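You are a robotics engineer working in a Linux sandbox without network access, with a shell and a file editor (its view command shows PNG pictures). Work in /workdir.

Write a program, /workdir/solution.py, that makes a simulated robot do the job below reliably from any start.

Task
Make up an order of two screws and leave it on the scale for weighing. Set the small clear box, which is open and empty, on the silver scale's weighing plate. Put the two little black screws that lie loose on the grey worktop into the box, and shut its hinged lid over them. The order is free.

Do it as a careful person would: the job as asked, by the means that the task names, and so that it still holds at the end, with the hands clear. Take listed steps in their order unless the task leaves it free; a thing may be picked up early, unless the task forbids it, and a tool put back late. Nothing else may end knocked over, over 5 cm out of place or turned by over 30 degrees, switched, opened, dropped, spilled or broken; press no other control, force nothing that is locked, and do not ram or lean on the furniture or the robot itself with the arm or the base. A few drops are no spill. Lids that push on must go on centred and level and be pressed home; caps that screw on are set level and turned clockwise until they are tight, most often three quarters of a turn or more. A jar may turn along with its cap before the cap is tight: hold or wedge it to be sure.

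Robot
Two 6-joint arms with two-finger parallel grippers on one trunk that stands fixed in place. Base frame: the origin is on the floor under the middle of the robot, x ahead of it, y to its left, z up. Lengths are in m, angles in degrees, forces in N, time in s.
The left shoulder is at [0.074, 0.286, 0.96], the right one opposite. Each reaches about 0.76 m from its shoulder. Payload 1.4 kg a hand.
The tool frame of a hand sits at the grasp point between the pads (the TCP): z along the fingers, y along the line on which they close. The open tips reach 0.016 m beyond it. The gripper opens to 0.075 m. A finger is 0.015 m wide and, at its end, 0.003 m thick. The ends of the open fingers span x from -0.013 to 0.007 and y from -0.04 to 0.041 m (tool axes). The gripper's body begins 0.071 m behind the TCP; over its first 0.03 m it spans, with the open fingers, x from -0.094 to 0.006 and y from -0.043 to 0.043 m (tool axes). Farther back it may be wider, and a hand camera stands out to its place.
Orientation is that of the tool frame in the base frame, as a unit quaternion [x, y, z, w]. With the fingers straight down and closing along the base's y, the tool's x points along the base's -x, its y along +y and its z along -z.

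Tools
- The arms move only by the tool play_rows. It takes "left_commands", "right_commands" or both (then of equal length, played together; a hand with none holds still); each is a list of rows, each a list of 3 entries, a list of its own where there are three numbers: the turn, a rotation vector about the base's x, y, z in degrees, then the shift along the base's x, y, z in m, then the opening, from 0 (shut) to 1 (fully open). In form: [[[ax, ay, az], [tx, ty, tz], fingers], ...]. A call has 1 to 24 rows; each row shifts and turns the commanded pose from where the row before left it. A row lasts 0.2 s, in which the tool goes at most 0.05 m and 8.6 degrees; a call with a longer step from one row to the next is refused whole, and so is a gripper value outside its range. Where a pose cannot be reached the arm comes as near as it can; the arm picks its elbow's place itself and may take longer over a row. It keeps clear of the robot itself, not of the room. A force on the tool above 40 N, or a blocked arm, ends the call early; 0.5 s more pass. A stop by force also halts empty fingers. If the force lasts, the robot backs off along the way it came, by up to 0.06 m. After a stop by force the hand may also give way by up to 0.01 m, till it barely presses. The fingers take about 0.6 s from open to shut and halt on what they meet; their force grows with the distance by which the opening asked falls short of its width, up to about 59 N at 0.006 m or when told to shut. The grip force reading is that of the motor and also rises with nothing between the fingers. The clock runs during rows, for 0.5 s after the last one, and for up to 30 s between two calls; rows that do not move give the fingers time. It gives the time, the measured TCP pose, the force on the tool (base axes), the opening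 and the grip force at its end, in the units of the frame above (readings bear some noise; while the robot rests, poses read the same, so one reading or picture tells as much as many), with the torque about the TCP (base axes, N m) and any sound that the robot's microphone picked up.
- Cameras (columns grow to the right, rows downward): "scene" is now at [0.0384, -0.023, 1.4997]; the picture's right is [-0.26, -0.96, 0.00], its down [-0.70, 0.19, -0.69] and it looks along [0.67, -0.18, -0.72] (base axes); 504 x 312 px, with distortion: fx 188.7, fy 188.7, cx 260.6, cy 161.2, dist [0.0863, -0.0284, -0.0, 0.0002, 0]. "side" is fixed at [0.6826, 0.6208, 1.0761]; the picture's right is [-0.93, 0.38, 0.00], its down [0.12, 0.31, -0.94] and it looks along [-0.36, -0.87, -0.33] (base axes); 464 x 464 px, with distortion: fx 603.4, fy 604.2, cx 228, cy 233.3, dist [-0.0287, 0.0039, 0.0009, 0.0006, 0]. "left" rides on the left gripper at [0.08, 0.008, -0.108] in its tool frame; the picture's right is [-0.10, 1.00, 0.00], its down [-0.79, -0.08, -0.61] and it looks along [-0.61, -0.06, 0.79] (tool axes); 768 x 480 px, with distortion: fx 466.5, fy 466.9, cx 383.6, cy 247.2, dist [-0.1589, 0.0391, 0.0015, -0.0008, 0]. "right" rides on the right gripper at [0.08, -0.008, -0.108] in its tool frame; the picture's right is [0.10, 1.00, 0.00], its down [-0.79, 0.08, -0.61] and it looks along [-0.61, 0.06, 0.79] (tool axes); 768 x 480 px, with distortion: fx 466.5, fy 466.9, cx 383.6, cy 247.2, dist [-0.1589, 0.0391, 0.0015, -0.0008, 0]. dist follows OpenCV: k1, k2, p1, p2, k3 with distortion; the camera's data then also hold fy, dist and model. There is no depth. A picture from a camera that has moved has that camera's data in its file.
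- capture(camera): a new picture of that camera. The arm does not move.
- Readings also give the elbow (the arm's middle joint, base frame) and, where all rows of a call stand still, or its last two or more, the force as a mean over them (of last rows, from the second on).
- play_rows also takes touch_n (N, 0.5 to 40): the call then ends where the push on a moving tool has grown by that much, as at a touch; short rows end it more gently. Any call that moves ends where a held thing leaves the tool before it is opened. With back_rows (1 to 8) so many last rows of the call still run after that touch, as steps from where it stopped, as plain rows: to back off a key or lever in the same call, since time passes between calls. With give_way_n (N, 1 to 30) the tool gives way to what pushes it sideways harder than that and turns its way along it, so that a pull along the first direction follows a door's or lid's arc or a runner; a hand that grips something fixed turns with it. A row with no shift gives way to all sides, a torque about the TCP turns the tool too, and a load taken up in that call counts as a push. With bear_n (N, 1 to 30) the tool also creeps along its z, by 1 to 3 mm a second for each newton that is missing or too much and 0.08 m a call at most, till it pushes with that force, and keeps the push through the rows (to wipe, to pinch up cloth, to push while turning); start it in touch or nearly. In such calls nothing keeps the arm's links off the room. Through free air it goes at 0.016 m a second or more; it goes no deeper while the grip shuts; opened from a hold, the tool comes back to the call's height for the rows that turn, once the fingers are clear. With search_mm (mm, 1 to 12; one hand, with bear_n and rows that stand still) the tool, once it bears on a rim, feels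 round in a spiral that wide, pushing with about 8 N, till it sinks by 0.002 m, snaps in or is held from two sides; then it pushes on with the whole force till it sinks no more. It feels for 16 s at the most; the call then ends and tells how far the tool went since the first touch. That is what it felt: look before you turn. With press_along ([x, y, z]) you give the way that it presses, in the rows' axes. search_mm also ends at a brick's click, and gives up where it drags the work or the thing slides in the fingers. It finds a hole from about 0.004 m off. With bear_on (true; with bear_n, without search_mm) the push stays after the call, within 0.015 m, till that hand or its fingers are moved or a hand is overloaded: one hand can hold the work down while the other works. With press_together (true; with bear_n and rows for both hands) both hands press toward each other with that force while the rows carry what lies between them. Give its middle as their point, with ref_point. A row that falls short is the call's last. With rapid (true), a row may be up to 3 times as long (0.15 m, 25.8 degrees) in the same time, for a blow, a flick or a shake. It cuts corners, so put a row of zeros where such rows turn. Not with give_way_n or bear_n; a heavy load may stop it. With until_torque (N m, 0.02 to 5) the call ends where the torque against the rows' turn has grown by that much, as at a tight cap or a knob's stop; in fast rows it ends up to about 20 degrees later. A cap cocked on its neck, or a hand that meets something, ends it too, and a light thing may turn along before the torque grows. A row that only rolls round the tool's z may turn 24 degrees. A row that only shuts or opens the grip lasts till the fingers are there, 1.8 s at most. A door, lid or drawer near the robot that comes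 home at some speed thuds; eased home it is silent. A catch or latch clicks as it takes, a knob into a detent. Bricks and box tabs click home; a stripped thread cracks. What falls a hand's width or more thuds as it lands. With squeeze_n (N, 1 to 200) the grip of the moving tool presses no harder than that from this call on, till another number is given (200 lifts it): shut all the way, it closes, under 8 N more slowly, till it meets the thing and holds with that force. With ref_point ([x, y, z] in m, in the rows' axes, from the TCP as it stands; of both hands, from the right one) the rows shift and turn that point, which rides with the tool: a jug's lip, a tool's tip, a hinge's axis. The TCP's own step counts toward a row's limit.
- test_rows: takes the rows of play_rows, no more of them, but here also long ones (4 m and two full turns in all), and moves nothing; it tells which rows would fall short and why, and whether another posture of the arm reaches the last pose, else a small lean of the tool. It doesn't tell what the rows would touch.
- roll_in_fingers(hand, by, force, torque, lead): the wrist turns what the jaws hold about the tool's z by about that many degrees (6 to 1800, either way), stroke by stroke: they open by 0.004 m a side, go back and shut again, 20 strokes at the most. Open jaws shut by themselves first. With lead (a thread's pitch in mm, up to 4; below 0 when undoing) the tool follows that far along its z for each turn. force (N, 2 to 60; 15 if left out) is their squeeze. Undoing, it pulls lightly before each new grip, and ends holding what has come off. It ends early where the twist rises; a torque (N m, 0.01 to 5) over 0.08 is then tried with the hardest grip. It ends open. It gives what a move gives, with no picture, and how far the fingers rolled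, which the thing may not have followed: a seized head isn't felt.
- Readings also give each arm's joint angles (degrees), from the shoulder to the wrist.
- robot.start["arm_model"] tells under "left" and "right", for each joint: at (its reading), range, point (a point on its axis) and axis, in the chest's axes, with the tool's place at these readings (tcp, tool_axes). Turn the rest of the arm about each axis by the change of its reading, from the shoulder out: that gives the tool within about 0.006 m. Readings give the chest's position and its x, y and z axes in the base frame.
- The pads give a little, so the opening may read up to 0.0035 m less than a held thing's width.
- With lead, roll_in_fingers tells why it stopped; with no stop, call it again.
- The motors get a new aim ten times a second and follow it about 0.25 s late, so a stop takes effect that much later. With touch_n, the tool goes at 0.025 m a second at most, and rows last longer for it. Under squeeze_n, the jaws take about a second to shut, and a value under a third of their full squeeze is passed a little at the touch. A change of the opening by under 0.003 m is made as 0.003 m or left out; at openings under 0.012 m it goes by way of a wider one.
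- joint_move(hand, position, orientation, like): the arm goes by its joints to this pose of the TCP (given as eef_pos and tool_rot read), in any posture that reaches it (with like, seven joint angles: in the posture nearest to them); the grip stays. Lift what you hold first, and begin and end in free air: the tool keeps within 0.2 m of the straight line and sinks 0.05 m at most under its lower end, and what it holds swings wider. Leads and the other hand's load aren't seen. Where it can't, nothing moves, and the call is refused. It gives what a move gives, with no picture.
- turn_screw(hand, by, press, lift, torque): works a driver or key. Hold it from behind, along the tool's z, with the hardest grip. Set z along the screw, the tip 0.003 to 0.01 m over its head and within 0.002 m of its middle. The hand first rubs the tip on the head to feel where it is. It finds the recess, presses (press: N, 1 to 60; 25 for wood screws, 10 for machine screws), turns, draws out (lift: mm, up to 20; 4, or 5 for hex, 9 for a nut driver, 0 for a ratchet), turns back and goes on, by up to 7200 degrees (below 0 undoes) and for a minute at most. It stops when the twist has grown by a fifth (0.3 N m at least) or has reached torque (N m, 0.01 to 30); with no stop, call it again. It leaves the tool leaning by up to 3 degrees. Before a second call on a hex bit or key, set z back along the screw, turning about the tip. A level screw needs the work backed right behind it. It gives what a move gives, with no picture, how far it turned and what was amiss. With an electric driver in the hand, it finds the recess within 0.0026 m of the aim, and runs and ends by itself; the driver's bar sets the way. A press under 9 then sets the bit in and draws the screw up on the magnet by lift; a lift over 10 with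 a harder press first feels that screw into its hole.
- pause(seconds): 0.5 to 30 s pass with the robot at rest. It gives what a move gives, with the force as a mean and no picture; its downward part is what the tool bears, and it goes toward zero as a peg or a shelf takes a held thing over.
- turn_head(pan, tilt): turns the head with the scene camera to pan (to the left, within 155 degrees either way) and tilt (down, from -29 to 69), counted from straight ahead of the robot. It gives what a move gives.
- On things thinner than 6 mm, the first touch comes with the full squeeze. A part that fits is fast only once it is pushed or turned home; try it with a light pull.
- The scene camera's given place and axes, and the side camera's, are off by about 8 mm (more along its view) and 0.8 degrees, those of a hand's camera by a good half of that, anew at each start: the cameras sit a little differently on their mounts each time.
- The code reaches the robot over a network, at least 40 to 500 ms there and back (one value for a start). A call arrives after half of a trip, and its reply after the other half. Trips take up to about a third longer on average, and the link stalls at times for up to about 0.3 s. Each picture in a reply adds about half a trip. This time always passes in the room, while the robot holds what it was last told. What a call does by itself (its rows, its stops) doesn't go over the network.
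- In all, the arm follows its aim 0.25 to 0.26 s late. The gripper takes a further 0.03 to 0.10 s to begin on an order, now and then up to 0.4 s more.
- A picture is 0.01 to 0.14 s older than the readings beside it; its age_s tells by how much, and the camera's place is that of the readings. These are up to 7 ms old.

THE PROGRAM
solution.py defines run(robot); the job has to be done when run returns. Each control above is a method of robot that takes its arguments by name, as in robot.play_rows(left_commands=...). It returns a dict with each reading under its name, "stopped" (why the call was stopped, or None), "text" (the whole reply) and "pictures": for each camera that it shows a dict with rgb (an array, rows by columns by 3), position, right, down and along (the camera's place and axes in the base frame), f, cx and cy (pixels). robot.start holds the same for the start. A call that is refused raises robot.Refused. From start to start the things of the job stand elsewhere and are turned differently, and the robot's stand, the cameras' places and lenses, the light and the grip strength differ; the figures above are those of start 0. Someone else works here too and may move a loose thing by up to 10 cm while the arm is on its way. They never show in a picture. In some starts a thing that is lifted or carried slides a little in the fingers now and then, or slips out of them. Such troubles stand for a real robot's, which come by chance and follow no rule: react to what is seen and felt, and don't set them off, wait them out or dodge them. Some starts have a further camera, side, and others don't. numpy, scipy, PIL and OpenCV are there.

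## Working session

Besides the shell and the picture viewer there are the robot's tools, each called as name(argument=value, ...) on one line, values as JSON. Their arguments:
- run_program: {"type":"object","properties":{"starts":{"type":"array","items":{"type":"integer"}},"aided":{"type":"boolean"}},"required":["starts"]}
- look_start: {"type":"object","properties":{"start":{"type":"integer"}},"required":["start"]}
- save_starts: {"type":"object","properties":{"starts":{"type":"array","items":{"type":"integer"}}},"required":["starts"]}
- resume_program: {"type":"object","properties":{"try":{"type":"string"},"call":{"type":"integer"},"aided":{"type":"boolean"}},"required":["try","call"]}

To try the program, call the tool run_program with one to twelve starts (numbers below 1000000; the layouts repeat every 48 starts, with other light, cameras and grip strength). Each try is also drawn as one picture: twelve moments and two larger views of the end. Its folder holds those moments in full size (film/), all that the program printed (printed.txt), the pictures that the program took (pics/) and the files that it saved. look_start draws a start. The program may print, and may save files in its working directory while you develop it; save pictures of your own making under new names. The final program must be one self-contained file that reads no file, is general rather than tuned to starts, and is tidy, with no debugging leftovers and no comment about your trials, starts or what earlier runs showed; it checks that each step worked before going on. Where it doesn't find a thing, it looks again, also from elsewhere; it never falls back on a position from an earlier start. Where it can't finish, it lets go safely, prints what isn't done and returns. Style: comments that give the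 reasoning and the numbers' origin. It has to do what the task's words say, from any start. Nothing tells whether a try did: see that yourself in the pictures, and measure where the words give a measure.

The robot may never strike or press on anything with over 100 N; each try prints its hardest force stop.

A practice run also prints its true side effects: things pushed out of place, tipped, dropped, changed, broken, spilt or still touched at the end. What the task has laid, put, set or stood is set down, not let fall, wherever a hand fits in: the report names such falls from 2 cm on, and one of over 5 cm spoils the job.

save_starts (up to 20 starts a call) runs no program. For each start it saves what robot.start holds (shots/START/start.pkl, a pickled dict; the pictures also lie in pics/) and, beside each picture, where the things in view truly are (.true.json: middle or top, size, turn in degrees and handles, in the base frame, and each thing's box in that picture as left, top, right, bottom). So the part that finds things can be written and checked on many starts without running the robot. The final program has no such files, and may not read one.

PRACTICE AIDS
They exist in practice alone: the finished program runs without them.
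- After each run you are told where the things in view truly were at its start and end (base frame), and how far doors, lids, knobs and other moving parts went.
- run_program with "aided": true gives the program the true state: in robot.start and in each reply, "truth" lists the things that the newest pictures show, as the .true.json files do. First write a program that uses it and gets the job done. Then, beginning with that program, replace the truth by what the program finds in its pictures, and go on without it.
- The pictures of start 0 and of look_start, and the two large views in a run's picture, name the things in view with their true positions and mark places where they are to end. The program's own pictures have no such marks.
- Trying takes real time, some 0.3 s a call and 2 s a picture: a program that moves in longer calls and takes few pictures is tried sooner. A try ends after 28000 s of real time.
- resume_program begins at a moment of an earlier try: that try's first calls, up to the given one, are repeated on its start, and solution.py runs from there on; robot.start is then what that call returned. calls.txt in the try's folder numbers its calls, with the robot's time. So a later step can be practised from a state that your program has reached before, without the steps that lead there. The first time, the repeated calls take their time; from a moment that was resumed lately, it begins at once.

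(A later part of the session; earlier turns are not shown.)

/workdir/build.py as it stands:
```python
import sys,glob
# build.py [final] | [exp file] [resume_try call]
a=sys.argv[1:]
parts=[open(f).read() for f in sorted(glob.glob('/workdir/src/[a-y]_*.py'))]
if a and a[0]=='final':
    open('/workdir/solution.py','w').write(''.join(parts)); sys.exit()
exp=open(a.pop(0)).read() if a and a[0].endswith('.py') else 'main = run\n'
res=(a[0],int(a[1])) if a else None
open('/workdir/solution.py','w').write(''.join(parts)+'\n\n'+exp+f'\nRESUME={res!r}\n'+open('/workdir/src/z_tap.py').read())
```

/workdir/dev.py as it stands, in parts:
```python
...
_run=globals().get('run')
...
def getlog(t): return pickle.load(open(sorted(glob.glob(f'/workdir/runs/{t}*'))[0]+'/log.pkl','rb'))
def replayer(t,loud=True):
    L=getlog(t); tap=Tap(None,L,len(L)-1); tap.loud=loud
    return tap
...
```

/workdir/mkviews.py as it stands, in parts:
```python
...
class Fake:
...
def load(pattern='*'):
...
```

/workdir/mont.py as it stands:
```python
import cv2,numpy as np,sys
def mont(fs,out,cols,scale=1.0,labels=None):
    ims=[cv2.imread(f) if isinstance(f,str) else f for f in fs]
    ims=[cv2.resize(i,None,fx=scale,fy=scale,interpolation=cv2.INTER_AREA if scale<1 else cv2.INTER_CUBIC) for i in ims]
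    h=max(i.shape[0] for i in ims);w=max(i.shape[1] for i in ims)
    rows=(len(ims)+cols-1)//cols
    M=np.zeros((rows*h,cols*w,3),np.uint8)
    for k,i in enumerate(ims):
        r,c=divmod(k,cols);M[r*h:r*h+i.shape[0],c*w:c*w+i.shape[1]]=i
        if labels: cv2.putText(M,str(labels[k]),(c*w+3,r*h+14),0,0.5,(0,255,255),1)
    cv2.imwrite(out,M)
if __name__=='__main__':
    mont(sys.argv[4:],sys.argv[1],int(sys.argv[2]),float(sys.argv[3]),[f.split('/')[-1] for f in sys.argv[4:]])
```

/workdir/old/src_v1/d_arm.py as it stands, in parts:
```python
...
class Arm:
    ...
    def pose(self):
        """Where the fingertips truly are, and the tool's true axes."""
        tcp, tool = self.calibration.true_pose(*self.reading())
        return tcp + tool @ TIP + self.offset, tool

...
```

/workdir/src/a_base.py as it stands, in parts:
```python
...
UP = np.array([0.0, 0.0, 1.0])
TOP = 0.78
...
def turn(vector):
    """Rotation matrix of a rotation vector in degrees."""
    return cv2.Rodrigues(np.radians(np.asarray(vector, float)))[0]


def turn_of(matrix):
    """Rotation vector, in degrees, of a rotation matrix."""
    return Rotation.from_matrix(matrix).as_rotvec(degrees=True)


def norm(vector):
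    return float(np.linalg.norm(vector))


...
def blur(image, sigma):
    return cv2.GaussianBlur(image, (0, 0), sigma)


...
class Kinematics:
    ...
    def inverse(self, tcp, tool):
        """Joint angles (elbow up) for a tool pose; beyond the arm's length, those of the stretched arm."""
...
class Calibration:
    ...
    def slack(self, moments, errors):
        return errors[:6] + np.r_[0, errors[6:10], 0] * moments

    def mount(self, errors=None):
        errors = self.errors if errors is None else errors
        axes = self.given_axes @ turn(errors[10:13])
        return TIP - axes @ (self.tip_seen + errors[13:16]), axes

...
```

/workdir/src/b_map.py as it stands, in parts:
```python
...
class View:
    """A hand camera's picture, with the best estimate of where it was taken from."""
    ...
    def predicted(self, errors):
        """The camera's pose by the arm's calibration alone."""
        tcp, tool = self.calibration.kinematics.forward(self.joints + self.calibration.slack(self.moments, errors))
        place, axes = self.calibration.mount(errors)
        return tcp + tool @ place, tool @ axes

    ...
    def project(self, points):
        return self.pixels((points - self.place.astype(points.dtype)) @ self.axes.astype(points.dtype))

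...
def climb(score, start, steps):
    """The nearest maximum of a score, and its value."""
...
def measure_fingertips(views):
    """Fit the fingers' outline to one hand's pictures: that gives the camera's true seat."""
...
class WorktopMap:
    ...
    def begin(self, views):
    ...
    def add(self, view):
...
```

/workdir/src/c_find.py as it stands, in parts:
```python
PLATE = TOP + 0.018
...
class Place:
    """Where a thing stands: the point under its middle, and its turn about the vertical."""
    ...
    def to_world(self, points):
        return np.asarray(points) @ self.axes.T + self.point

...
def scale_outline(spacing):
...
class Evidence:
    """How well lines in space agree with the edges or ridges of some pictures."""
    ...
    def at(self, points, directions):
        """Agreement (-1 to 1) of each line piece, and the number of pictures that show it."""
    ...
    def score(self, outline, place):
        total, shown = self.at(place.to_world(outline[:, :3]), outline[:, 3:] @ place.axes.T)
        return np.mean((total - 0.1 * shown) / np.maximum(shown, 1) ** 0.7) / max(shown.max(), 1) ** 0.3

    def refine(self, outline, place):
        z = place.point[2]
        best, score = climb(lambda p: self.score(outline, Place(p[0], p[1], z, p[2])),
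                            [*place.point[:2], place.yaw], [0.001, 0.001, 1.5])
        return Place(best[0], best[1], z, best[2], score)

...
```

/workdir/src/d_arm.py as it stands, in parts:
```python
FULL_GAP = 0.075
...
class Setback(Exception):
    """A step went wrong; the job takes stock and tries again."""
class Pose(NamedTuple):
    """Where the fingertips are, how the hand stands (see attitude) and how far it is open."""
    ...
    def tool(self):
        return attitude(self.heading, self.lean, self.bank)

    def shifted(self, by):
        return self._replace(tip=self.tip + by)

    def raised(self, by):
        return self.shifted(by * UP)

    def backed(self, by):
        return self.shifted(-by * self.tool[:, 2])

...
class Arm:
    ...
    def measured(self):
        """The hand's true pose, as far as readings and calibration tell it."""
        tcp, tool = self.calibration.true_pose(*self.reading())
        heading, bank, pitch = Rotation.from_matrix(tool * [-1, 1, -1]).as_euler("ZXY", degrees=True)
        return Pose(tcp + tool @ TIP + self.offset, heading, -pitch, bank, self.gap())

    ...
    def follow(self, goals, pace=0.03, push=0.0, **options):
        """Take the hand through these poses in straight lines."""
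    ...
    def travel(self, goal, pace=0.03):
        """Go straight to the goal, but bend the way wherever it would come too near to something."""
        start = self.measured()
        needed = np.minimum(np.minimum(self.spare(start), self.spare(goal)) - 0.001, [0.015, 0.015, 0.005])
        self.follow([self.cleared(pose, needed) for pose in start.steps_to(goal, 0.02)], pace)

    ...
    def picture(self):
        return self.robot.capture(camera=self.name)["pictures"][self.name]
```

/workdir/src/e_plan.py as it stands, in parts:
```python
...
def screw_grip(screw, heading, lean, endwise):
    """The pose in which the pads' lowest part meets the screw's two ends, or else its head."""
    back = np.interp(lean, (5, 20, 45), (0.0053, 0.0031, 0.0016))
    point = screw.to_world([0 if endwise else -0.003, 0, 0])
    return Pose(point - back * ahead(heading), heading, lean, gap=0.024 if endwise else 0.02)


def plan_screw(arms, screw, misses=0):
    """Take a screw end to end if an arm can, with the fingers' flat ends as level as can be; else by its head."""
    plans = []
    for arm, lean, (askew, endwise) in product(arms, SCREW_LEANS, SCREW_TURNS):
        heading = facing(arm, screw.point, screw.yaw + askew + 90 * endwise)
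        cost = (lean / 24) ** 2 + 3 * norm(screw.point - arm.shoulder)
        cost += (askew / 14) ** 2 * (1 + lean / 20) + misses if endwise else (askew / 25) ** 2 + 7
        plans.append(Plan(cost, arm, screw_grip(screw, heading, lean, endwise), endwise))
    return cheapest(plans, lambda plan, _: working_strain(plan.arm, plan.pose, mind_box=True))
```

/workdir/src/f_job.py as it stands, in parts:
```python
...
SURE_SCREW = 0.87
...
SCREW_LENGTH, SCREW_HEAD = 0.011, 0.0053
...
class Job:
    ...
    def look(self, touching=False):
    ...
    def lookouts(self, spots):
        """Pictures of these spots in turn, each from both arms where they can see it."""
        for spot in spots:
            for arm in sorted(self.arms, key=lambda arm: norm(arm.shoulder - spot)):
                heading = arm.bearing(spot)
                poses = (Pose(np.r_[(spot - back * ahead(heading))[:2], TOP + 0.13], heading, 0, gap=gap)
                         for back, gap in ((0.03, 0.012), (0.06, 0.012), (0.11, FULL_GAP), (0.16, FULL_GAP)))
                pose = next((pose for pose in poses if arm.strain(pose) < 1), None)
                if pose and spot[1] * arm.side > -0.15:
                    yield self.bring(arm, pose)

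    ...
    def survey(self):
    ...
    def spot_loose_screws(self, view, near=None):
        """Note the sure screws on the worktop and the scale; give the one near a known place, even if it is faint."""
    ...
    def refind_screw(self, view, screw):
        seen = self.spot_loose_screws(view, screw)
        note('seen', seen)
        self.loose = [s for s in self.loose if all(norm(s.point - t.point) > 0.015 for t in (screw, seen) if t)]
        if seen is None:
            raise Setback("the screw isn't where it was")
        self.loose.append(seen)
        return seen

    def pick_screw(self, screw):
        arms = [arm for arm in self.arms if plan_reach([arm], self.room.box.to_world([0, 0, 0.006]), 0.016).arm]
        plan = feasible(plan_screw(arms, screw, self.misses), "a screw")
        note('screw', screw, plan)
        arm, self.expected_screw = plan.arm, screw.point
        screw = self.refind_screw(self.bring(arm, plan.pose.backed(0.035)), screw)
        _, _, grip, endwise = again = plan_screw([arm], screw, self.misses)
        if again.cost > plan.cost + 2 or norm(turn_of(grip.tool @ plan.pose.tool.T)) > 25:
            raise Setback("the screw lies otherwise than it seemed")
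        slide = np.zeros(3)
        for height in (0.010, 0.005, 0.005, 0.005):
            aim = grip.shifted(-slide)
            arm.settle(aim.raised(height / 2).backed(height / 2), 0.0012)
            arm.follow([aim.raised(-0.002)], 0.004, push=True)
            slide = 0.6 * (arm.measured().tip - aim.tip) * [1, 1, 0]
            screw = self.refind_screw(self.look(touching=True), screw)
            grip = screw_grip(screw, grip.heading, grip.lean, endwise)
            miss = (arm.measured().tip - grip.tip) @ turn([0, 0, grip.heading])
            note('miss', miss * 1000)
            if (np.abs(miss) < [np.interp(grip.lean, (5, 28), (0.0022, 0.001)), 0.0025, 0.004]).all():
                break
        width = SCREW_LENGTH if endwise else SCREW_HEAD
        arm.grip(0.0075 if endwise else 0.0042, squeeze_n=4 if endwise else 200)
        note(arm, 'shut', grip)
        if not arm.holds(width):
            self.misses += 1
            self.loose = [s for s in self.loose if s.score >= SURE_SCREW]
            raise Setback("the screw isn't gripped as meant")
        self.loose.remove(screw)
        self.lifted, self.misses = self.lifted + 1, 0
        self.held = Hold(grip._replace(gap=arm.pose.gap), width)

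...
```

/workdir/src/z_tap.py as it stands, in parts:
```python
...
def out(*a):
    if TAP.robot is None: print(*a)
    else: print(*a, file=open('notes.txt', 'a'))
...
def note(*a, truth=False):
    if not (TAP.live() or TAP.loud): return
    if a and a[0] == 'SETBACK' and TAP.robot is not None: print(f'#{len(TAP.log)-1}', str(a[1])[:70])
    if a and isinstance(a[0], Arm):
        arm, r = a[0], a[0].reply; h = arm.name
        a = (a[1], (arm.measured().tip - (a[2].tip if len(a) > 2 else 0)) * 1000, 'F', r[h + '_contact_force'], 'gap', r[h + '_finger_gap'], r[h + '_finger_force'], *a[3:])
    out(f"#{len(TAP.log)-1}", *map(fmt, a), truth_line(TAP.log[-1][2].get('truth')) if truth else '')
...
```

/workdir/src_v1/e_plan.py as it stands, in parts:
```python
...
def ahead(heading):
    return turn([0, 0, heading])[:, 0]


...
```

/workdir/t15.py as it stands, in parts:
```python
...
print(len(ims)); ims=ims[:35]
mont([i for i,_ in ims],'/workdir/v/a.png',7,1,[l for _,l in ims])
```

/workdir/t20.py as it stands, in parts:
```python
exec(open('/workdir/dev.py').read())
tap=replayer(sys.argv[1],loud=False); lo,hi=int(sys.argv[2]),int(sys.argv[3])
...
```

```bash
cd /workdir && python3 - <<'EOF'
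s=open('src/f_job.py').read()
a=s.index('        slide = np.zeros(3)\n'); b=s.index('        width = SCREW_LENGTH if endwise')
s=s[:a]+'''        arm.follow([grip.backed(0.008).raised(0.004)], 0.008)
        for _ in range(3):
            self.land(grip)
            # Between the fingers the screw lies in shadow; if it doesn't show there, the earlier measure stands.
            with suppress(Lost):
                screw = self.refind_screw(self.look(touching=True), screw)
            grip = screw_grip(screw, grip.heading, grip.lean, endwise)
            note('miss', (arm.measured().tip - grip.tip) @ turn([0, 0, grip.heading]) * 1000)
            if on_target(arm.measured(), grip):
                break
'''+s[b:]
s=s.replace('''            with suppress(Lost):
                screw = self.refind_screw(self.look(touching=True), screw)
''','''            screw = self.spot_loose_screws(self.look(touching=True), screw) or screw
''')
s=s.replace('''            self.misses += 1
            self.loose = [s for s in self.loose if s.score >= SURE_SCREW]
            raise Setback("the screw isn't gripped as meant")
        self.loose.remove(screw)
''','''            self.misses += 1
            raise Setback("the screw isn't gripped as meant")
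        self.forget(screw)
''')
s=s.replace('''        self.loose = [s for s in self.loose if all(norm(s.point - t.point) > 0.015 for t in (screw, seen) if t)]
        if seen is None:
            raise Setback("the screw isn't where it was")
        self.loose.append(seen)
        return seen
''','''        self.forget(screw)
        if seen is None:
            raise Setback("the screw isn't where it was")
        self.forget(seen)
        self.loose.append(seen)
        return seen

    def forget(self, screw):
        self.loose = [other for other in self.loose if norm(other.point - screw.point) > 0.015]

    def land(self, grip):
        """Set the open fingertips down about a screw. Landings scatter by 1.2 mm, so hop till one is good."""
        arm, drift = self.arm, np.zeros(3)
        for _ in range(6):
            aim = grip.shifted(-drift)
            arm.follow([aim.raised(0.006), aim.raised(-0.002)], 0.003, push=True)
            note('hop', (arm.measured().tip - grip.tip) @ turn([0, 0, grip.heading]) * 1000)
            if on_target(arm.measured(), grip):
                return
            drift += 0.5 * (arm.measured().tip - grip.tip) * [1, 1, 0]
''')
s=s.replace('''                poses = (Pose(np.r_[(spot - back * ahead(heading))[:2], TOP + 0.13], heading, 0, gap=gap)
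                         for back, gap in ((0.03, 0.012), (0.06, 0.012), (0.11, FULL_GAP), (0.16, FULL_GAP)))
''','''                poses = (Pose(spot - back * ahead(heading), heading, lean, gap=0.012).backed(0.13)
                         for back, lean in ((0.03, 0), (0.03, 15), (0.03, 30), (0.06, 35), (0.10, 35)))
''')
open('src/f_job.py','w').write(s)
s=open('src/e_plan.py').read()
s=s.replace('''def plan_screw(''','''def on_target(pose, grip):
    """Whether the pads would meet the screw; the more the hand leans, the narrower they are at the screw's height."""
    miss = (pose.tip - grip.tip) @ turn([0, 0, grip.heading])
    return bool((np.abs(miss) < [np.interp(grip.lean, (5, 28), (0.002, 0.0009)), 0.0025, 0.004]).all())


def plan_screw(''')
open('src/e_plan.py','w').write(s)
EOF
cat > t21.py <<'EOF'
exec(open('/workdir/mkviews.py').read().split("if __name__")[0])
O=scale_outline(0.004); rows=[]
rng=np.random.default_rng(0)
for e in load('01[89]*'):
    v,S=e['view'],e['scale']; ev=Evidence([v],edge_field,S.point)
    def st(P):
        t,s=ev.at(P.to_world(O[:,:3]),O[:,3:]@P.axes.T); return t.sum()/max(s.sum(),1),s.mean()
    R=ev.refine(O,S); b,share=st(R)
    W=Place(*(S.point+rng.uniform(0.03,0.1)*ahead(rng.uniform(0,360))),S.yaw+rng.uniform(-20,20)); W2=ev.refine(O,W); w,ws=st(W2)
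    d=v.place-S.point; el=np.degrees(np.arcsin(d[2]/norm(d)))
    rows.append((share,el,b,norm(R.point-S.point)*1000,w,ws,v.matches,norm(W2.point-W.point)*1000))
rows=np.array(rows); print(len(rows))
for lo,hi in ((0,15),(15,22),(22,30),(30,40),(40,90)):
  for good in (0,1):
    m=(rows[:,1]>=lo)&(rows[:,1]<hi)&(rows[:,0]>0.3)&((rows[:,6]>=40)==good); w=(rows[:,1]>=lo)&(rows[:,1]<hi)&(rows[:,5]>0.3)
    if m.sum(): print(lo,hi,good,m.sum(),'refined',np.percentile(rows[m,2],[0,5,25,50]),'shift',np.percentile(rows[m,3],[50,90,100]),'wrong',np.percentile(rows[w,4],[50,95,100]))
EOF
python3 t21.py
```

```text
215
0 15 1 6 refined [0.69 0.69 0.7  0.74] shift [2.03 3.   3.7 ] wrong [0.19 0.39 0.41]
15 22 0 1 refined [0.81 0.81 0.81 0.81] shift [2.62 2.62 2.62] wrong [0.12 0.33 0.37]
15 22 1 4 refined [0.68 0.7  0.75 0.81] shift [0.5  1.17 1.4 ] wrong [0.12 0.33 0.37]
22 30 1 12 refined [0.69 0.71 0.77 0.81] shift [0.67 1.1  1.74] wrong [0.1  0.27 0.27]
30 40 1 59 refined [0.62 0.72 0.8  0.82] shift [0.85 2.   5.96] wrong [0.11 0.26 0.55]
40 90 1 71 refined [0.51 0.59 0.73 0.82] shift [0.89 1.85 3.27] wrong [0.07 0.18 0.25]
```

```bash
cd /workdir && cat > t22.py <<'EOF'
exec(open('/workdir/dev.py').read())
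tap=replayer(sys.argv[1],loud=False); ims=[]
orig=scale_is_missing
def scale_is_missing(v,S):
    O=scale_outline(0.004); ev=Evidence([v],edge_field,S.point); R=ev.refine(O,S)
    t,s=ev.at(R.to_world(O[:,:3]),O[:,3:]@R.axes.T); d=v.place-S.point
    r=orig(v,S)
    print(len(tap.log)-1,v.matches,'share %.2f score %.2f shift %.1f el %.0f'%(s.mean(),t.sum()/max(s.sum(),1),norm(R.point-S.point)*1000,np.degrees(np.arcsin(d[2]/norm(d)))),r)
    if r:
        im=v.rgb[...,::-1].copy()
        for P,c in((S,(0,0,255)),(R,(0,255,0))):
            for p in v.project(P.to_world(O[:,:3])): cv2.circle(im,tuple(p.round().astype(int)),2,c,-1)
        ims.append(im)
    return r
try: _run(tap)
except (EOFError,AssertionError): pass
if ims: mont(ims,'/workdir/v/a.png',2,0.9,list(range(len(ims))))
EOF
python3 t22.py 027_start66
```

```text
17 126 share 0.00 score 0.00 shift 0.0 el 10 False
20 531 share 0.19 score 0.61 shift 0.3 el 34 False
22 252 share 0.36 score 0.87 shift 2.2 el 9 False
24 178 share 0.33 score 0.79 shift 4.6 el 7 False
29 0 share 0.82 score 0.16 shift 4.0 el 18 True
50 240 share 0.36 score 0.86 shift 2.3 el 10 False
53 187 share 0.32 score 0.68 shift 0.4 el 7 False
58 0 share 0.82 score 0.10 shift 1.4 el 18 True
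79 289 share 0.36 score 0.89 shift 4.7 el 10 False
81 228 share 0.32 score 0.76 shift 2.5 el 7 False
86 0 share 0.86 score 0.37 shift 4.0 el 18 False
91 8 share 0.90 score 0.27 shift 6.1 el 21 True
108 287 share 0.54 score 0.83 shift 1.0 el 28 False
```

View /workdir/v/a.png

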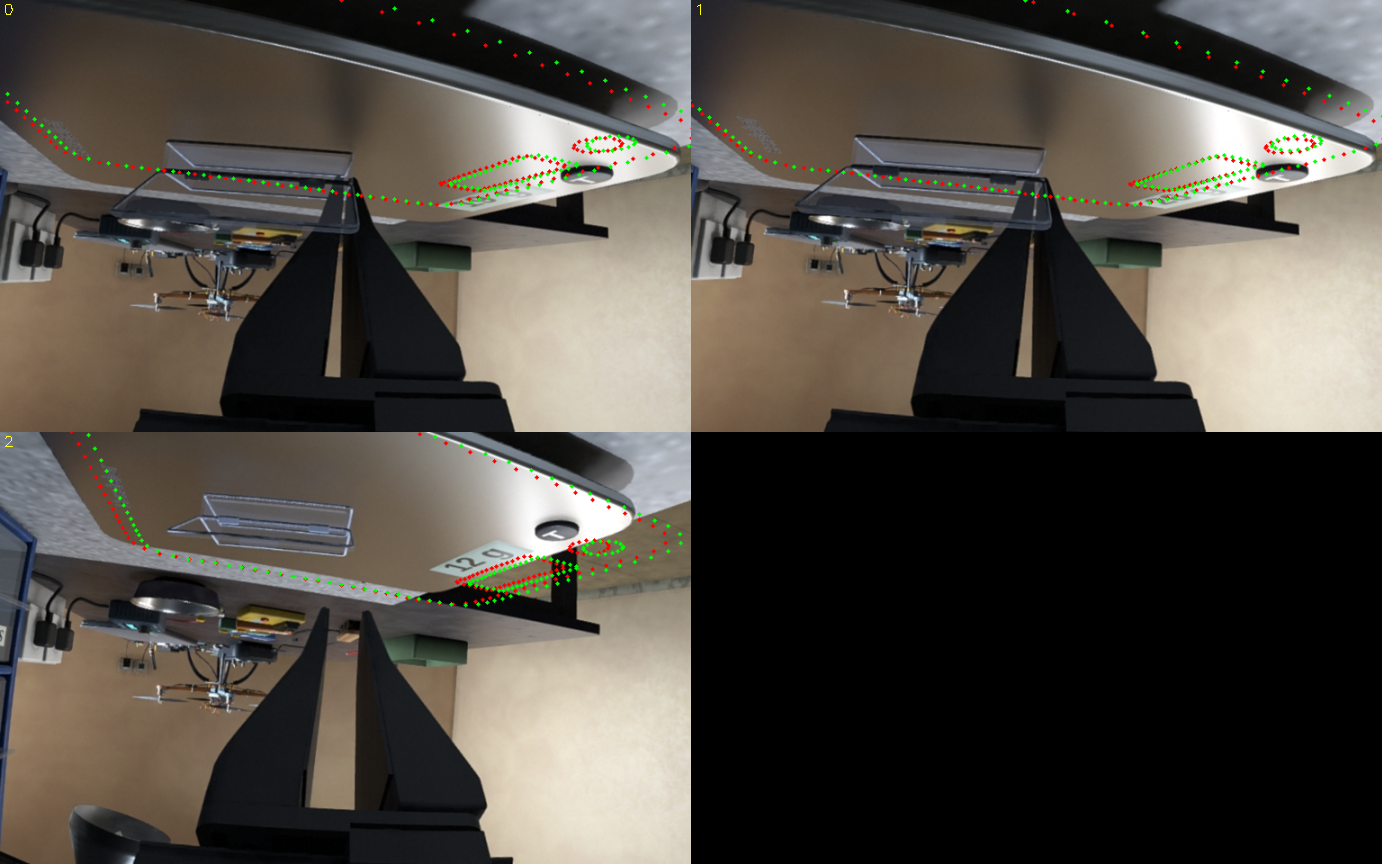

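```bash
cd /workdir && cat mkviews.py; cat mont.py; du -sh runs v; ls runs | wc -l; ls runs | sed -n '40,200p' | tr '\n' ' '
```

```text
# rebuild the views of aided tries (pose-adjusted), with the truth beside each; cached in v/views/
exec(open('/workdir/dev.py').read())
class Fake:
    def __init__(s,st): s.start=st
def build(t):
    L=getlog(t); j=Job(Fake(L[0][2])); arms={a.name:a for a in j.arms}; shots=[]; gap={}
    for k,(n,kw,r) in enumerate(L):
        for h in arms:
            if h+'_finger_gap' in r: gap[h]=r[h+'_finger_gap']
        if n=='capture' and kw['camera'] in arms: h=kw['camera']; shots.append((k,h,(r['pictures'][h],arms[h].calibration,gap[h]),r.get('truth')))
    for part in (shots[:3],shots[3:6]): measure_fingertips([View(*s[2]) for s in part])
    V=[View(*s[2]) for s in shots[:6]]; j.map.begin(V)
    scale=find_scale(V); cab=find_cabinet(V,scale)
    for s in shots[6:]: v=View(*s[2]); j.map.add(v); V.append(v)
    T0=[t for s in shots[:6] for t in s[3] or [] if t['name']=='kitchen scale'][0]
    true=Place(*T0['centre'][:2],PLATE,T0['yaw']+90)
    conv=lambda c,z,yaw:Place(*scale.to_world(true.to_local([*c[:2],PLATE]))[:2],z,yaw+scale.yaw-true.yaw)
    out=[]
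    for v,s in zip(V,shots):
        g=lambda n:[t for t in s[3] if t['name']==n]
        b=g('clear screw box'); lid=g('screw box lid')
        box=conv(b[0]['centre'],TOP if b[0]['centre'][2]<0.79 else PLATE,b[0]['yaw']) if b and b[0]['centre'][2]<0.806 and b[0]['tilt']<5 else None
        scr=[conv(t['centre'],t['centre'][2]-0.003,t['yaw']) for t in g('motor screw') if t['centre'][2]<0.85]
        d=dict(v.__dict__); d.pop('calibration'); d.pop('speckle'); d.pop('grey'); d['worktop']=np.packbits(d['worktop']); d.pop('seen')
        out.append(dict(t=t,k=s[0],hand=s[1],view=d,box=box and (*box.point,box.yaw),lid=lid[0]['now'] if lid else None,scr=[(*p.point,p.yaw) for p in scr],scale=(*scale.point,scale.yaw),cab=cab and (*cab.point,cab.yaw)))
    pickle.dump(out,open(f'/workdir/v/views/{t}.pkl','wb'))
def load(pattern='*'):
    for f in sorted(glob.glob(f'/workdir/v/views/{pattern}.pkl')):
        for e in pickle.load(open(f,'rb')):
            v=View.__new__(View); v.__dict__.update(e['view']); v.grey=np.log(v.rgb.astype(np.float32).mean(2)+8)
            v.worktop=np.unpackbits(v.worktop)[:GRID_X.size].reshape(GRID_X.shape)>0
            e['view']=v
            for k in('box','scale','cab'): e[k]=e[k] and Place(*e[k])
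            e['scr']=[Place(*s) for s in e['scr']]
            yield e
if __name__=='__main__' and sys.argv[0].endswith('mkviews.py'):
    os.makedirs('/workdir/v/views',exist_ok=True)
    for p in sys.argv[1:]:
        for d in sorted(glob.glob(f'/workdir/runs/{p}*')):
            t=os.path.basename(d)
            if not os.path.exists(f'/workdir/v/views/{t}.pkl'): build(t+'/' if 0 else t)
import cv2,numpy as np,sys
def mont(fs,out,cols,scale=1.0,labels=None):
    ims=[cv2.imread(f) if isinstance(f,str) else f for f in fs]
    ims=[cv2.resize(i,None,fx=scale,fy=scale,interpolation=cv2.INTER_AREA if scale<1 else cv2.INTER_CUBIC) for i in ims]
    h=max(i.shape[0] for i in ims);w=max(i.shape[1] for i in ims)
    rows=(len(ims)+cols-1)//cols
    M=np.zeros((rows*h,cols*w,3),np.uint8)
    for k,i in enumerate(ims):
        r,c=divmod(k,cols);M[r*h:r*h+i.shape[0],c*w:c*w+i.shape[1]]=i
        if labels: cv2.putText(M,str(labels[k]),(c*w+3,r*h+14),0,0.5,(0,255,255),1)
    cv2.imwrite(out,M)
if __name__=='__main__':
    mont(sys.argv[4:],sys.argv[1],int(sys.argv[2]),float(sys.argv[3]),[f.split('/')[-1] for f in sys.argv[4:]])
2.4G	runs
373M	v
53
024_start3 024_start43 025_start31 025_start43 026_start3 026_start43 027_start50 027_start55 027_start66 027_start93 028_start66 028_start93 029_start50 029_start66 
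```

```bash
cd /workdir && cat > t23.py <<'EOF'
# joint-space errors of all views of a try
exec(open('/workdir/mkviews.py').read().split("if __name__")[0])
def errs(t):
    L=getlog(t); j=Job(Fake(L[0][2])); arms={a.name:a for a in j.arms}; shots=[]; gap={}; prev=None
    for k,(n,kw,r) in enumerate(L):
        for h in arms:
            if h+'_finger_gap' in r: gap[h]=r[h+'_finger_gap']
        if n=='capture' and kw['camera'] in arms: h=kw['camera']; shots.append((k,h,(r['pictures'][h],arms[h].calibration,gap[h])))
    for part in (shots[:3],shots[3:6]): measure_fingertips([View(*s[2]) for s in part])
    V=[View(*s[2]) for s in shots[:6]]; j.map.begin(V); pre=[None]*6
    for s in shots[6:60]:
        v=View(*s[2]); p0=(v.place.copy(),v.axes.copy()); j.map.add(v); V.append(v)
        tip=lambda p,a:p+a@v.calibration.tip_seen
        pre.append(np.r_[(tip(v.place,v.axes)-tip(*p0))*1000,turn_of(v.axes@p0[1].T)])
    rows=[]
    for v,s,p in zip(V,shots,pre):
        c=v.calibration; place,axes=c.mount(); tool=v.axes@axes.T
        q=c.kinematics.inverse(v.place-tool@place,tool)
        rows.append(dict(k=s[0],h=s[1],matches=v.matches,joints=v.joints,err=q-v.joints,model=c.slack(v.moments,c.errors),M=v.moments,pre=p,tool=tool,tipz=(v.place+v.axes@c.tip_seen)[2]))
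    return rows
if __name__=='__main__':
    os.makedirs('v/errs',exist_ok=True)
    for p in sys.argv[1:]:
        for d in sorted(glob.glob(f'/workdir/runs/{p}*')):
            t=os.path.basename(d); pickle.dump(errs(t),open(f'v/errs/{t}.pkl','wb'))
EOF
(OMP_NUM_THREADS=1 python3 t23.py 027 & OMP_NUM_THREADS=1 python3 t23.py 019 ; wait) ; python3 - <<'EOF'
import pickle,numpy as np
np.set_printoptions(precision=1,suppress=True,linewidth=200)
for h in ('right',):
  for r in pickle.load(open('/workdir/v/errs/027_start66.pkl','rb')):
    if r['h']==h: print(r['k'],r['matches'],'q',r['joints'].round(),'M',r['M'][3:].round(2),'e',r['err'],'res',r['err']-r['model'])
EOF
```

```text
3 586 q [17. 18. 85. 81. 88. 17.] M [ 0.2  0.  -0. ] e [-0.8  0.1  0.   3.3  0.3  1.2] res [-0.1  0.  -0.  -0.1  0.  -0.2]
5 1624 q [13. 17. 94. 55. 93. 12.] M [ 0.7 -0.   0. ] e [-0.6  0.3 -0.2  3.9  0.1  1.2] res [ 0.1  0.2 -0.2  0.2 -0.2 -0.1]
7 2429 q [27. 38. 62. 80. 90. 11.] M [ 0.3 -0.   0. ] e [-0.7  0.2 -0.1  3.5  0.4  1.4] res [-0.1  0.1 -0.2  0.1  0.1  0.1]
17 126 q [ 30.  42.  89.  36. 133.  74.] M [ 0.7 -0.3  0. ] e [-0.9  0.3 -0.2  3.9  0.2  1.3] res [-0.2  0.2 -0.2  0.2 -0.1 -0. ]
20 1645 q [25. 45. 54. 77. 90. -1.] M [0.4 0.  0. ] e [-0.8 -0.2  0.6  3.3  0.4  1.4] res [-0.1 -0.3  0.6 -0.2  0.1  0.1]
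22 252 q [ 34.  36. 102.  -0. 115.  28.] M [ 1.4 -0.2  0. ] e [-0.7  0.   0.2  4.   0.4  1.3] res [-0.  -0.1  0.1 -0.1  0.1 -0. ]
24 178 q [ 33.  39.  99.  -2. 115.  27.] M [ 1.4 -0.2  0. ] e [-0.5  0.1 -0.   4.2  0.3  1.4] res [ 0.2 -0.  -0.1  0.1  0.   0.1]
29 0 q [ 34.  67.  43.  24.  71. -21.] M [1.4 0.1 0. ] e [-0.7  0.2 -0.1  4.2  0.3  1.4] res [-0.   0.  -0.2  0.1 -0.   0. ]
36 806 q [23. 17. 84. 81. 88. 21.] M [ 0.3  0.  -0. ] e [-0.8  0.1 -0.1  3.4  0.4  1.2] res [-0.1  0.  -0.1 -0.1  0.1 -0.1]
38 1466 q [18. 15. 92. 54. 94. 16.] M [ 0.8 -0.   0. ] e [-0.6  0.2  0.1  3.8  0.1  1.3] res [ 0.1  0.1 -0.   0.  -0.2 -0. ]
40 3424 q [32. 38. 57. 82. 90. 15.] M [ 0.4  0.  -0. ] e [-0.8  0.2 -0.2  3.7  0.4  1.4] res [-0.1  0.1 -0.2  0.2  0.1  0. ]
50 271 q [ 35.  36. 101.   2. 117.  30.] M [ 1.4 -0.2  0. ] e [-0.7  0.1  0.1  4.   0.3  1.3] res [-0.  -0.   0.1 -0.1 -0.  -0. ]
53 216 q [ 34.  40.  99.  -1. 115.  27.] M [ 1.4 -0.2  0. ] e [-0.5  0.1  0.1  4.   0.3  1.4] res [ 0.2  0.   0.  -0.1  0.   0. ]
58 0 q [ 33.  67.  43.  24.  71. -21.] M [1.4 0.1 0. ] e [-0.7  0.1 -0.1  4.2  0.3  1.4] res [-0.   0.  -0.2  0.1 -0.   0. ]
65 916 q [29. 16. 79. 85. 88. 27.] M [ 0.3  0.  -0. ] e [-0.7  0.1 -0.1  3.5  0.5  1.3] res [-0.   0.  -0.2  0.1  0.2 -0. ]
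67 2314 q [24. 14. 89. 60. 95. 21.] M [ 0.8 -0.1  0. ] e [-0.5  0.2  0.1  3.8  0.2  1.4] res [ 0.2  0.1 -0.   0.1 -0.1  0. ]
69 3410 q [36. 40. 50. 84. 89. 20.] M [ 0.5  0.  -0. ] e [-0.7  0.3 -0.3  3.7  0.6  1.5] res [-0.   0.2 -0.4  0.1  0.3  0.1]
79 298 q [ 36.  36. 101.   2. 118.  31.] M [ 1.3 -0.2  0. ] e [-0.7  0.   0.2  3.9  0.3  1.3] res [-0.1 -0.1  0.1 -0.1  0.  -0. ]
81 237 q [ 34.  40.  98.  -0. 116.  28.] M [ 1.4 -0.2  0. ] e [-0.4  0.1  0.1  4.   0.3  1.4] res [ 0.2 -0.   0.  -0.1  0.1  0.1]
86 0 q [ 33.  66.  44.  25.  71. -21.] M [1.4 0.1 0. ] e [-0.7  0.1  0.   4.2  0.4  1.4] res [ 0.   0.  -0.1  0.1  0.   0. ]
91 0 q [ 32.  54.  63.  15.  70. -22.] M [1.5 0.1 0. ] e [-0.7  0.1  0.   4.2  0.4  1.4] res [ 0.   0.  -0.1  0.1  0.   0. ]
94 555 q [18. 19. 84. 79. 89. 16.] M [ 0.3  0.  -0. ] e [-0.9 -0.2  0.2  3.3  0.4  1.2] res [-0.2 -0.3  0.2 -0.1  0.1 -0.2]
96 497 q [14. 19. 91. 52. 93. 12.] M [ 0.8 -0.   0. ] e [-0.5  0.2  0.1  3.7  0.1  1.4] res [ 0.1  0.1  0.1 -0.1 -0.3  0. ]
98 752 q [27. 38. 61. 78. 90. 11.] M [ 0.4 -0.   0. ] e [-0.8  0.1  0.1  3.5  0.4  1.4] res [-0.1 -0.   0.1  0.   0.1  0. ]
```

```bash
cd /workdir && python3 - <<'EOF'
import pickle,numpy as np,glob
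np.set_printoptions(precision=1,suppress=True,linewidth=200)
R=[dict(r,t=f[17:-4]) for f in sorted(glob.glob('/workdir/v/errs/*.pkl')) for r in pickle.load(open(f,'rb'))]
R=[r for r in R if r['pre'] is not None]
print(len(R),'few matches',sum(r['matches']<40 for r in R))
G=[r for r in R if r['matches']>=30]
P=np.array([np.abs(r['pre']) for r in G]); print(np.percentile(P,[50,90,99],axis=0))
for r in sorted(G,key=lambda r:-np.linalg.norm(r['pre'][3:]))[:14]: print(r['t'][-9:],r['k'],r['h'][0],r['matches'],r['joints'].round().astype(int),'pre',r['pre'],'res',r['err']-r['model'])
print([ (r['t'][-7:],r['k'],r['matches'],int(r['joints'][4])) for r in R if r['matches']<40])
y=np.array([r['joints'][4] for r in G]); print(np.histogram(y,range(30,160,10)))
EOF
```

```text
197 few matches 6
[[0.5 0.9 0.6 0.1 0.1 0.1]
 [1.3 2.  1.5 0.3 0.3 0.3]
 [2.2 3.1 2.8 0.6 0.6 0.6]]
9_start43 29 l 423 [ 25  57  56  60 115  77] pre [-0.3  2.5 -1.3  0.4  0.8  0.3] res [-0.  -0.1  0.1  0.1  0.2  0. ]
7_start55 24 r 332 [ 33  61  49  39  75 -23] pre [ 2.3 -2.  -1.  -0.2 -0.9 -0.2] res [-0.  -0.1  0.2 -0.3  0.3 -0.1]
19_start7 79 l 119 [ 14  60  56  29 112  39] pre [-0.2 -3.1 -0.2 -0.1  0.  -0.7] res [ 0.1 -0.  -0.1  0.  -0.4 -0.4]
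19_start7 63 l 82 [ 13  66  52  27 111  37] pre [ 1.  -2.8  0.9 -0.1 -0.4 -0.6] res [ 0.2 -0.1 -0.  -0.3 -0.1 -0.3]
7_start50 17 r 227 [  8  30 105   6  80 -16] pre [ 1.1 -1.6  0.5 -0.3 -0.6  0.2] res [ 0.1 -0.1 -0.1  0.2 -0.1 -0.1]
19_start7 60 l 130 [ 14  59  60  27 112  39] pre [-0.1 -3.3 -0.1 -0.2 -0.1 -0.6] res [ 0.2  0.  -0.2  0.1 -0.2 -0.2]
7_start93 86 l 460 [47 43 59 82 90  0] pre [ 0.1  0.9 -1.7  0.6 -0.   0.3] res [ 0.   0.3 -0.1  0.2  0.4  0.3]
7_start55 51 l 84 [ 9 58 58 31 88 -7] pre [ 1.5  2.   1.2 -0.2 -0.6 -0. ] res [-0.1 -0.1 -0.  -0.1 -0.2  0. ]
7_start93 51 l 161 [  7  64  52  24  77 -12] pre [-1.8  0.9  1.3  0.1 -0.5 -0.3] res [ 0.1 -0.5  0.9 -0.6 -0.1 -0.3]
19_start3 53 l 187 [  8  58  53  68 111  84] pre [-2.1  1.8 -0.6 -0.3  0.5  0.2] res [-0.1 -0.5  0.8 -0.4 -0.1 -0.1]
7_start66 117 l 512 [  9  59  52  42 104  28] pre [-0.8 -3.   0.7 -0.4 -0.2 -0.4] res [ 0.1 -0.1  0.2  0.  -0.3 -0.1]
9_start31 44 r 177 [ 18  50  70  30  80 -66] pre [-0.   0.2  0.5 -0.6 -0.1  0.1] res [ 0.1 -0.1  0.1 -0.  -0.2 -0.1]
19_start3 32 r 314 [ 43  62  42  40  79 -11] pre [ 1.1 -1.4 -3.  -0.4 -0.4  0.2] res [ 0.   0.   0.2 -0.2  0.2 -0.3]
7_start93 81 r 236 [51 42 59 79 92  0] pre [-0.2 -1.2 -1.2 -0.6 -0.  -0.2] res [0.1 0.2 0.1 0.1 0.3 0.2]
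[('start31', 147, 0, 81), ('_start7', 68, 0, 120), ('start66', 29, 0, 71), ('start66', 58, 0, 70), ('start66', 86, 0, 70), ('start66', 91, 0, 69)]
(array([ 0,  0,  0,  5, 17, 57, 72, 15, 21,  1,  3,  0]), array([ 30,  40,  50,  60,  70,  80,  90, 100, 110, 120, 130, 140, 150]))
```

```bash
cd /workdir && cat > t24.py <<'EOF'
exec(open('/workdir/dev.py').read())
from scipy.optimize import differential_evolution
tap=replayer(sys.argv[1],loud=False); ims=[]
orig=scale_is_missing
def scale_is_missing(v,S):
    r=orig(v,S)
    if v.matches<40:
        O=scale_outline(0.004); ev=Evidence([v],edge_field,S.point); p0,a0=v.place.copy(),v.axes.copy()
        ev2=Evidence([v],edge_field,S.point); ev2.fields=[blur(f,4) for f in ev2.fields]
        c=v.calibration
        def setp(x):
            e=c.errors.copy(); e[:6]+=x; v.place,v.axes=v.predicted(e)
        def sc(x,ev=ev2):
            setp(x); return ev.score(O,S)-0.0003*(x@x)
        best=differential_evolution(lambda x:-sc(x),[(-3,3),(-3,3),(-3,3),(-6,6),(-6,6),(-6,6)],seed=0,maxiter=80,tol=1e-3)
        x,s=climb(lambda x:sc(x,ev),best.x,[0.2]*6); setp(x)
        print(len(tap.log)-1,x,s,(v.place-p0)*1000,turn_of(v.axes@a0.T),tap.log[-1][2]['pictures']['right'].get('age_s'),tap.log[-1][2]['right_contact_force'],tap.log[-1][2]['right_joint angles'])
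        im=v.rgb[...,::-1].copy()
        for p in v.project(S.to_world(O[:,:3])): cv2.circle(im,tuple(p.round().astype(int)),2,(0,0,255),-1)
        ims.append(im); v.place,v.axes=p0,a0
    return r
try: _run(tap)
except (EOFError,AssertionError): pass
if ims: mont(ims,'/workdir/v/a.png',2,0.7,list(range(len(ims))))
EOF
python3 t24.py 027_start66
```

```text
Stopped, as 'right_contact_force'. Not done: set the box on the scale; put both screws in; shut the lid.
```

View /workdir/v/a.png

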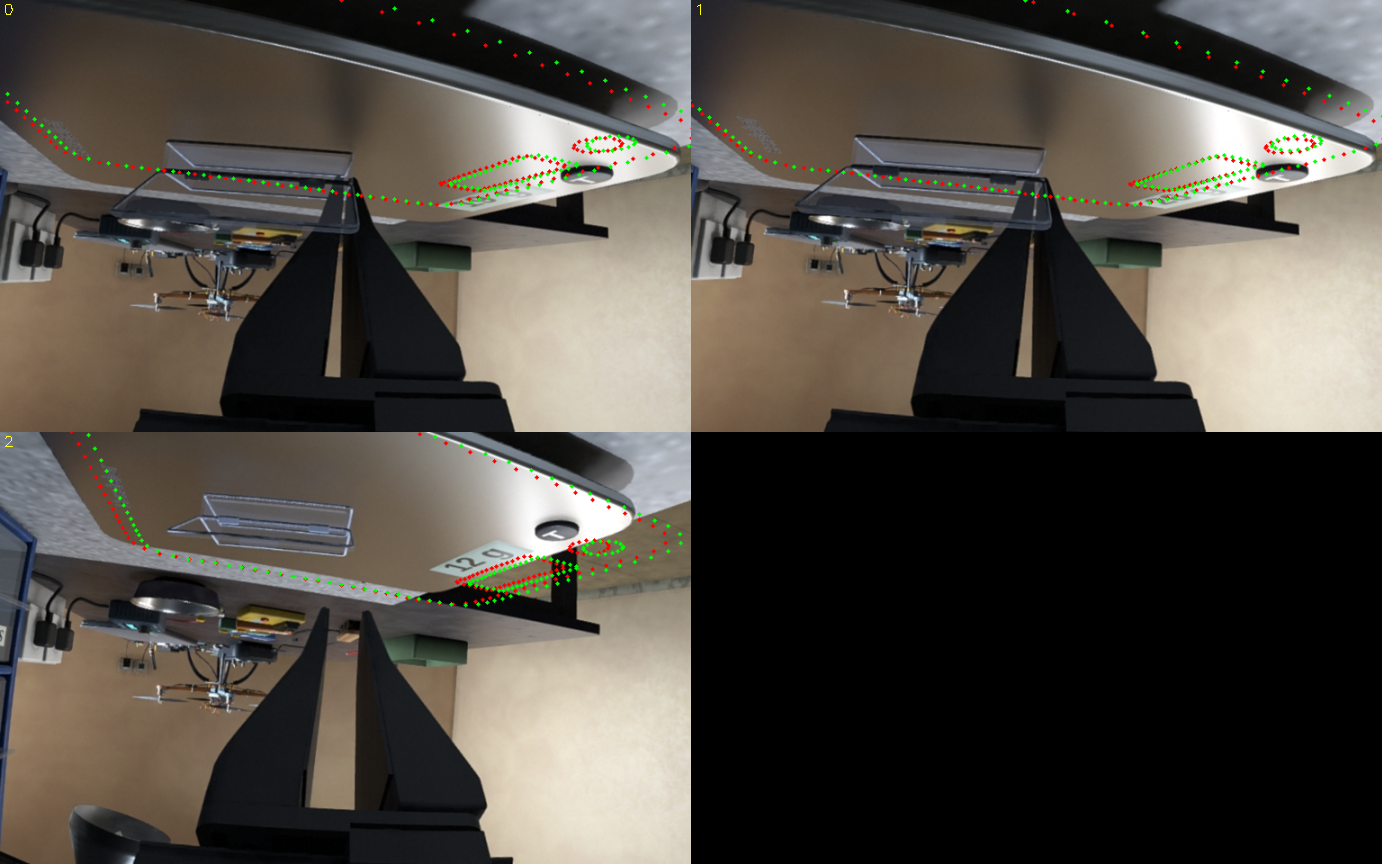

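```bash
cd /workdir && sed -i "s/tap.log\[-1\]\[2\]\['right_contact_force'\],tap.log\[-1\]\[2\]\['right_joint angles'\]/tap.log[-2][2]['right_contact_force'],tap.log[-2][2]['right_joint angles'],v.joints/" t24.py && python3 t24.py 027_start66
```

```text
29 [-0.53  0.35  0.3   1.43 -0.13 -0.22] 0.5026301824881242 [-2.73 -7.73 -4.43] [-1.11  1.67 -0.28] 0.097 [-13.4, -8.8, -0.8] [33.5, 66.7, 0.0, 43.5, 24.0, 71.3, -21.1] [ 33.55  66.89  43.38  24.25  71.31 -21.12]
58 [-0.53 -0.38  1.38  0.76  0.58 -0.05] 0.5045223946498484 [-3.25 -8.66 -2.58] [-1.34  1.21 -0.87] 0.109 [-12.3, -8.2, -1.0] [33.4, 66.8, 0.0, 43.7, 23.6, 70.8, -21.3] [ 33.35  67.02  43.39  23.95  70.83 -21.26]
86 [-0.74  0.12 -0.56  2.51 -0.06  0.86] 0.45852555662889477 [-3.8  -8.16  1.3 ] [-0.78  2.28 -1.32] 0.085 [-15.0, -7.6, 0.4] [33.2, 66.1, 0.0, 44.2, 24.3, 70.8, -21.2] [ 33.31  66.4   43.7   24.61  70.8  -21.24]
91 [ 0.48 -0.5  -0.05  0.63  0.57  1.44] 0.545995370059289 [-6.78  4.24  4.87] [0.74 1.01 1.53] 0.078 [9.0, 5.7, -0.5] [31.8, 53.7, 0.0, 63.2, 15.3, 69.6, -22.1] [ 31.82  53.84  62.96  15.44  69.59 -22.14]
```

View /workdir/v/a.png

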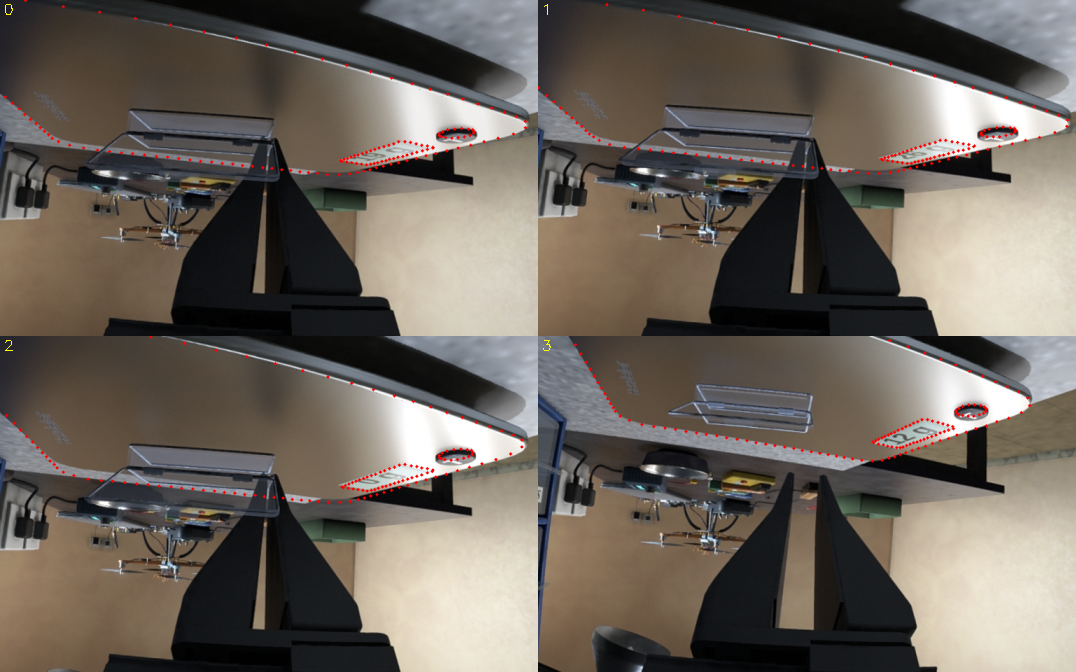

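```bash
cd /workdir && cat > exp/c1.py <<'EOF'
def main(robot):
    j = Job(robot); j.survey(); room = j.room; arm = j.arms[0]
    base = Pose(np.array([0.590, 0.055, PLATE + 0.06]), 61, 45, gap=0.02)
    def shot(tag):
        c = arm.calibration
        v = View(arm.picture(), c, arm.gap()); p0, a0 = v.place.copy(), v.axes.copy(); e0 = c.errors.copy()
        j.map.add(v); place, axes = c.mount(); tool = v.axes @ axes.T
        q = c.kinematics.inverse(v.place - tool @ place, tool)
        np.set_printoptions(precision=2)
        out('T', tag, len(robot.log) - 1, v.matches, v.joints.round(), 'res', q - v.joints - c.slack(v.moments, e0), 'cam', ((v.place - p0) * 1000).round(1), turn_of(v.axes @ a0.T).round(1))
    for h in (0.09, 0.05, 0.021):
        p = base._replace(tip=np.r_[base.tip[:2], PLATE + h])
        for tag, d in (('out', -ahead(40)), ('left', ahead(-60)), ('right', ahead(120)), ('down', UP)):
            arm.travel(p.shifted(0.04 * d)); arm.travel(p, 0.025); shot(f'{h} {tag}')
EOF
python3 build.py exp/c1.py
```

```text
(no output)
```

run_program(starts=[66])

```text
start 66: the program ran to its end; ended at 61 s after 51 calls; force stops 0; side effects: none; picture: runs/030_start66/film.png
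truly, at the start (base frame, m): clear screw box middle [0.536, -0.184, 0.785], turned 41.0 degrees; kitchen scale pan top [0.617, 0.082, 0.798], turned -135.0 degrees; motor screw middle [0.451, 0.088, 0.783], turned 51.0 degrees; screw box top [0.536, -0.184, 0.784], turned 41.0 degrees; motor screw middle [0.644, 0.242, 0.783], turned 110.0 degrees; screw box lid middle [0.515, -0.159, 0.8], turned to 150.0 degrees (shut 0.0, open 150.0); kitchen scale tare button middle [0.504, 0.117, 0.799], slid to -0.0 (shut 0.0, open 0.002); kitchen scale middle [0.604, 0.095, 0.789], turned -135.0 degrees
truly, at the end (base frame, m): clear screw box middle [0.536, -0.184, 0.785], turned 41.0 degrees; kitchen scale pan top [0.617, 0.082, 0.798], turned -135.0 degrees; motor screw middle [0.451, 0.088, 0.783], turned 51.0 degrees; screw box top [0.536, -0.184, 0.784], turned 41.0 degrees; motor screw middle [0.644, 0.242, 0.783], turned 110.0 degrees; screw box lid middle [0.515, -0.159, 0.8], turned to 150.0 degrees (shut 0.0, open 150.0); kitchen scale middle [0.604, 0.095, 0.789], turned -135.0 degrees; kitchen scale tare button middle [0.504, 0.117, 0.799], slid to -0.0 (shut 0.0, open 0.002); top drawer middle [0.616, 0.035, 0.668], slid to 0.0 (shut 0.0, open 0.365); bottom third parts cabinet drawer middle [0.726, -0.144, 0.82], slid to 0.0 (shut 0.0, open 0.125); bottom second parts cabinet drawer middle [0.795, -0.075, 0.82], slid to 0.0 (shut 0.0, open 0.125); motor screw middle [0.638, -0.194, 0.795], turned -115.0 degrees; middle third parts cabinet drawer middle [0.726, -0.144, 0.917], slid to 0.0 (shut 0.0, open 0.125); middle second parts cabinet drawer middle [0.795, -0.075, 0.917], slid to 0.0 (shut 0.0, open 0.125); bottom right parts cabinet drawer middle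 [0.657, -0.213, 0.82], slid to 0.0 (shut 0.0, open 0.125); bottom left parts cabinet drawer middle [0.863, -0.007, 0.82], slid to 0.0 (shut 0.0, open 0.125)
truly, parts that move: screw box lid turns from 0 (shut) to 150 (open) degrees: 150 at the start, 150 to 150 on the way, 150 at the end; kitchen scale tare button slides from 0 (shut) to 2 (open) mm: -0 at the start, -0 to -0 on the way, -0 at the end; top right parts cabinet drawer slides from 0 (shut) to 125 (open) mm: 0 at the start, 0 to 0 on the way, 0 at the end; middle right parts cabinet drawer slides from 0 (shut) to 125 (open) mm: 0 at the start, 0 to 0 on the way, 0 at the end; bottom right parts cabinet drawer slides from 0 (shut) to 125 (open) mm: 0 at the start, 0 to 0 on the way, 0 at the end; top third parts cabinet drawer slides from 0 (shut) to 125 (open) mm: 0 at the start, 0 to 0 on the way, 0 at the end; middle third parts cabinet drawer slides from 0 (shut) to 125 (open) mm: 0 at the start, 0 to 0 on the way, 0 at the end; bottom third parts cabinet drawer slides from 0 (shut) to 125 (open) mm: 0 at the start, 0 to 0 on the way, 0 at the end
```

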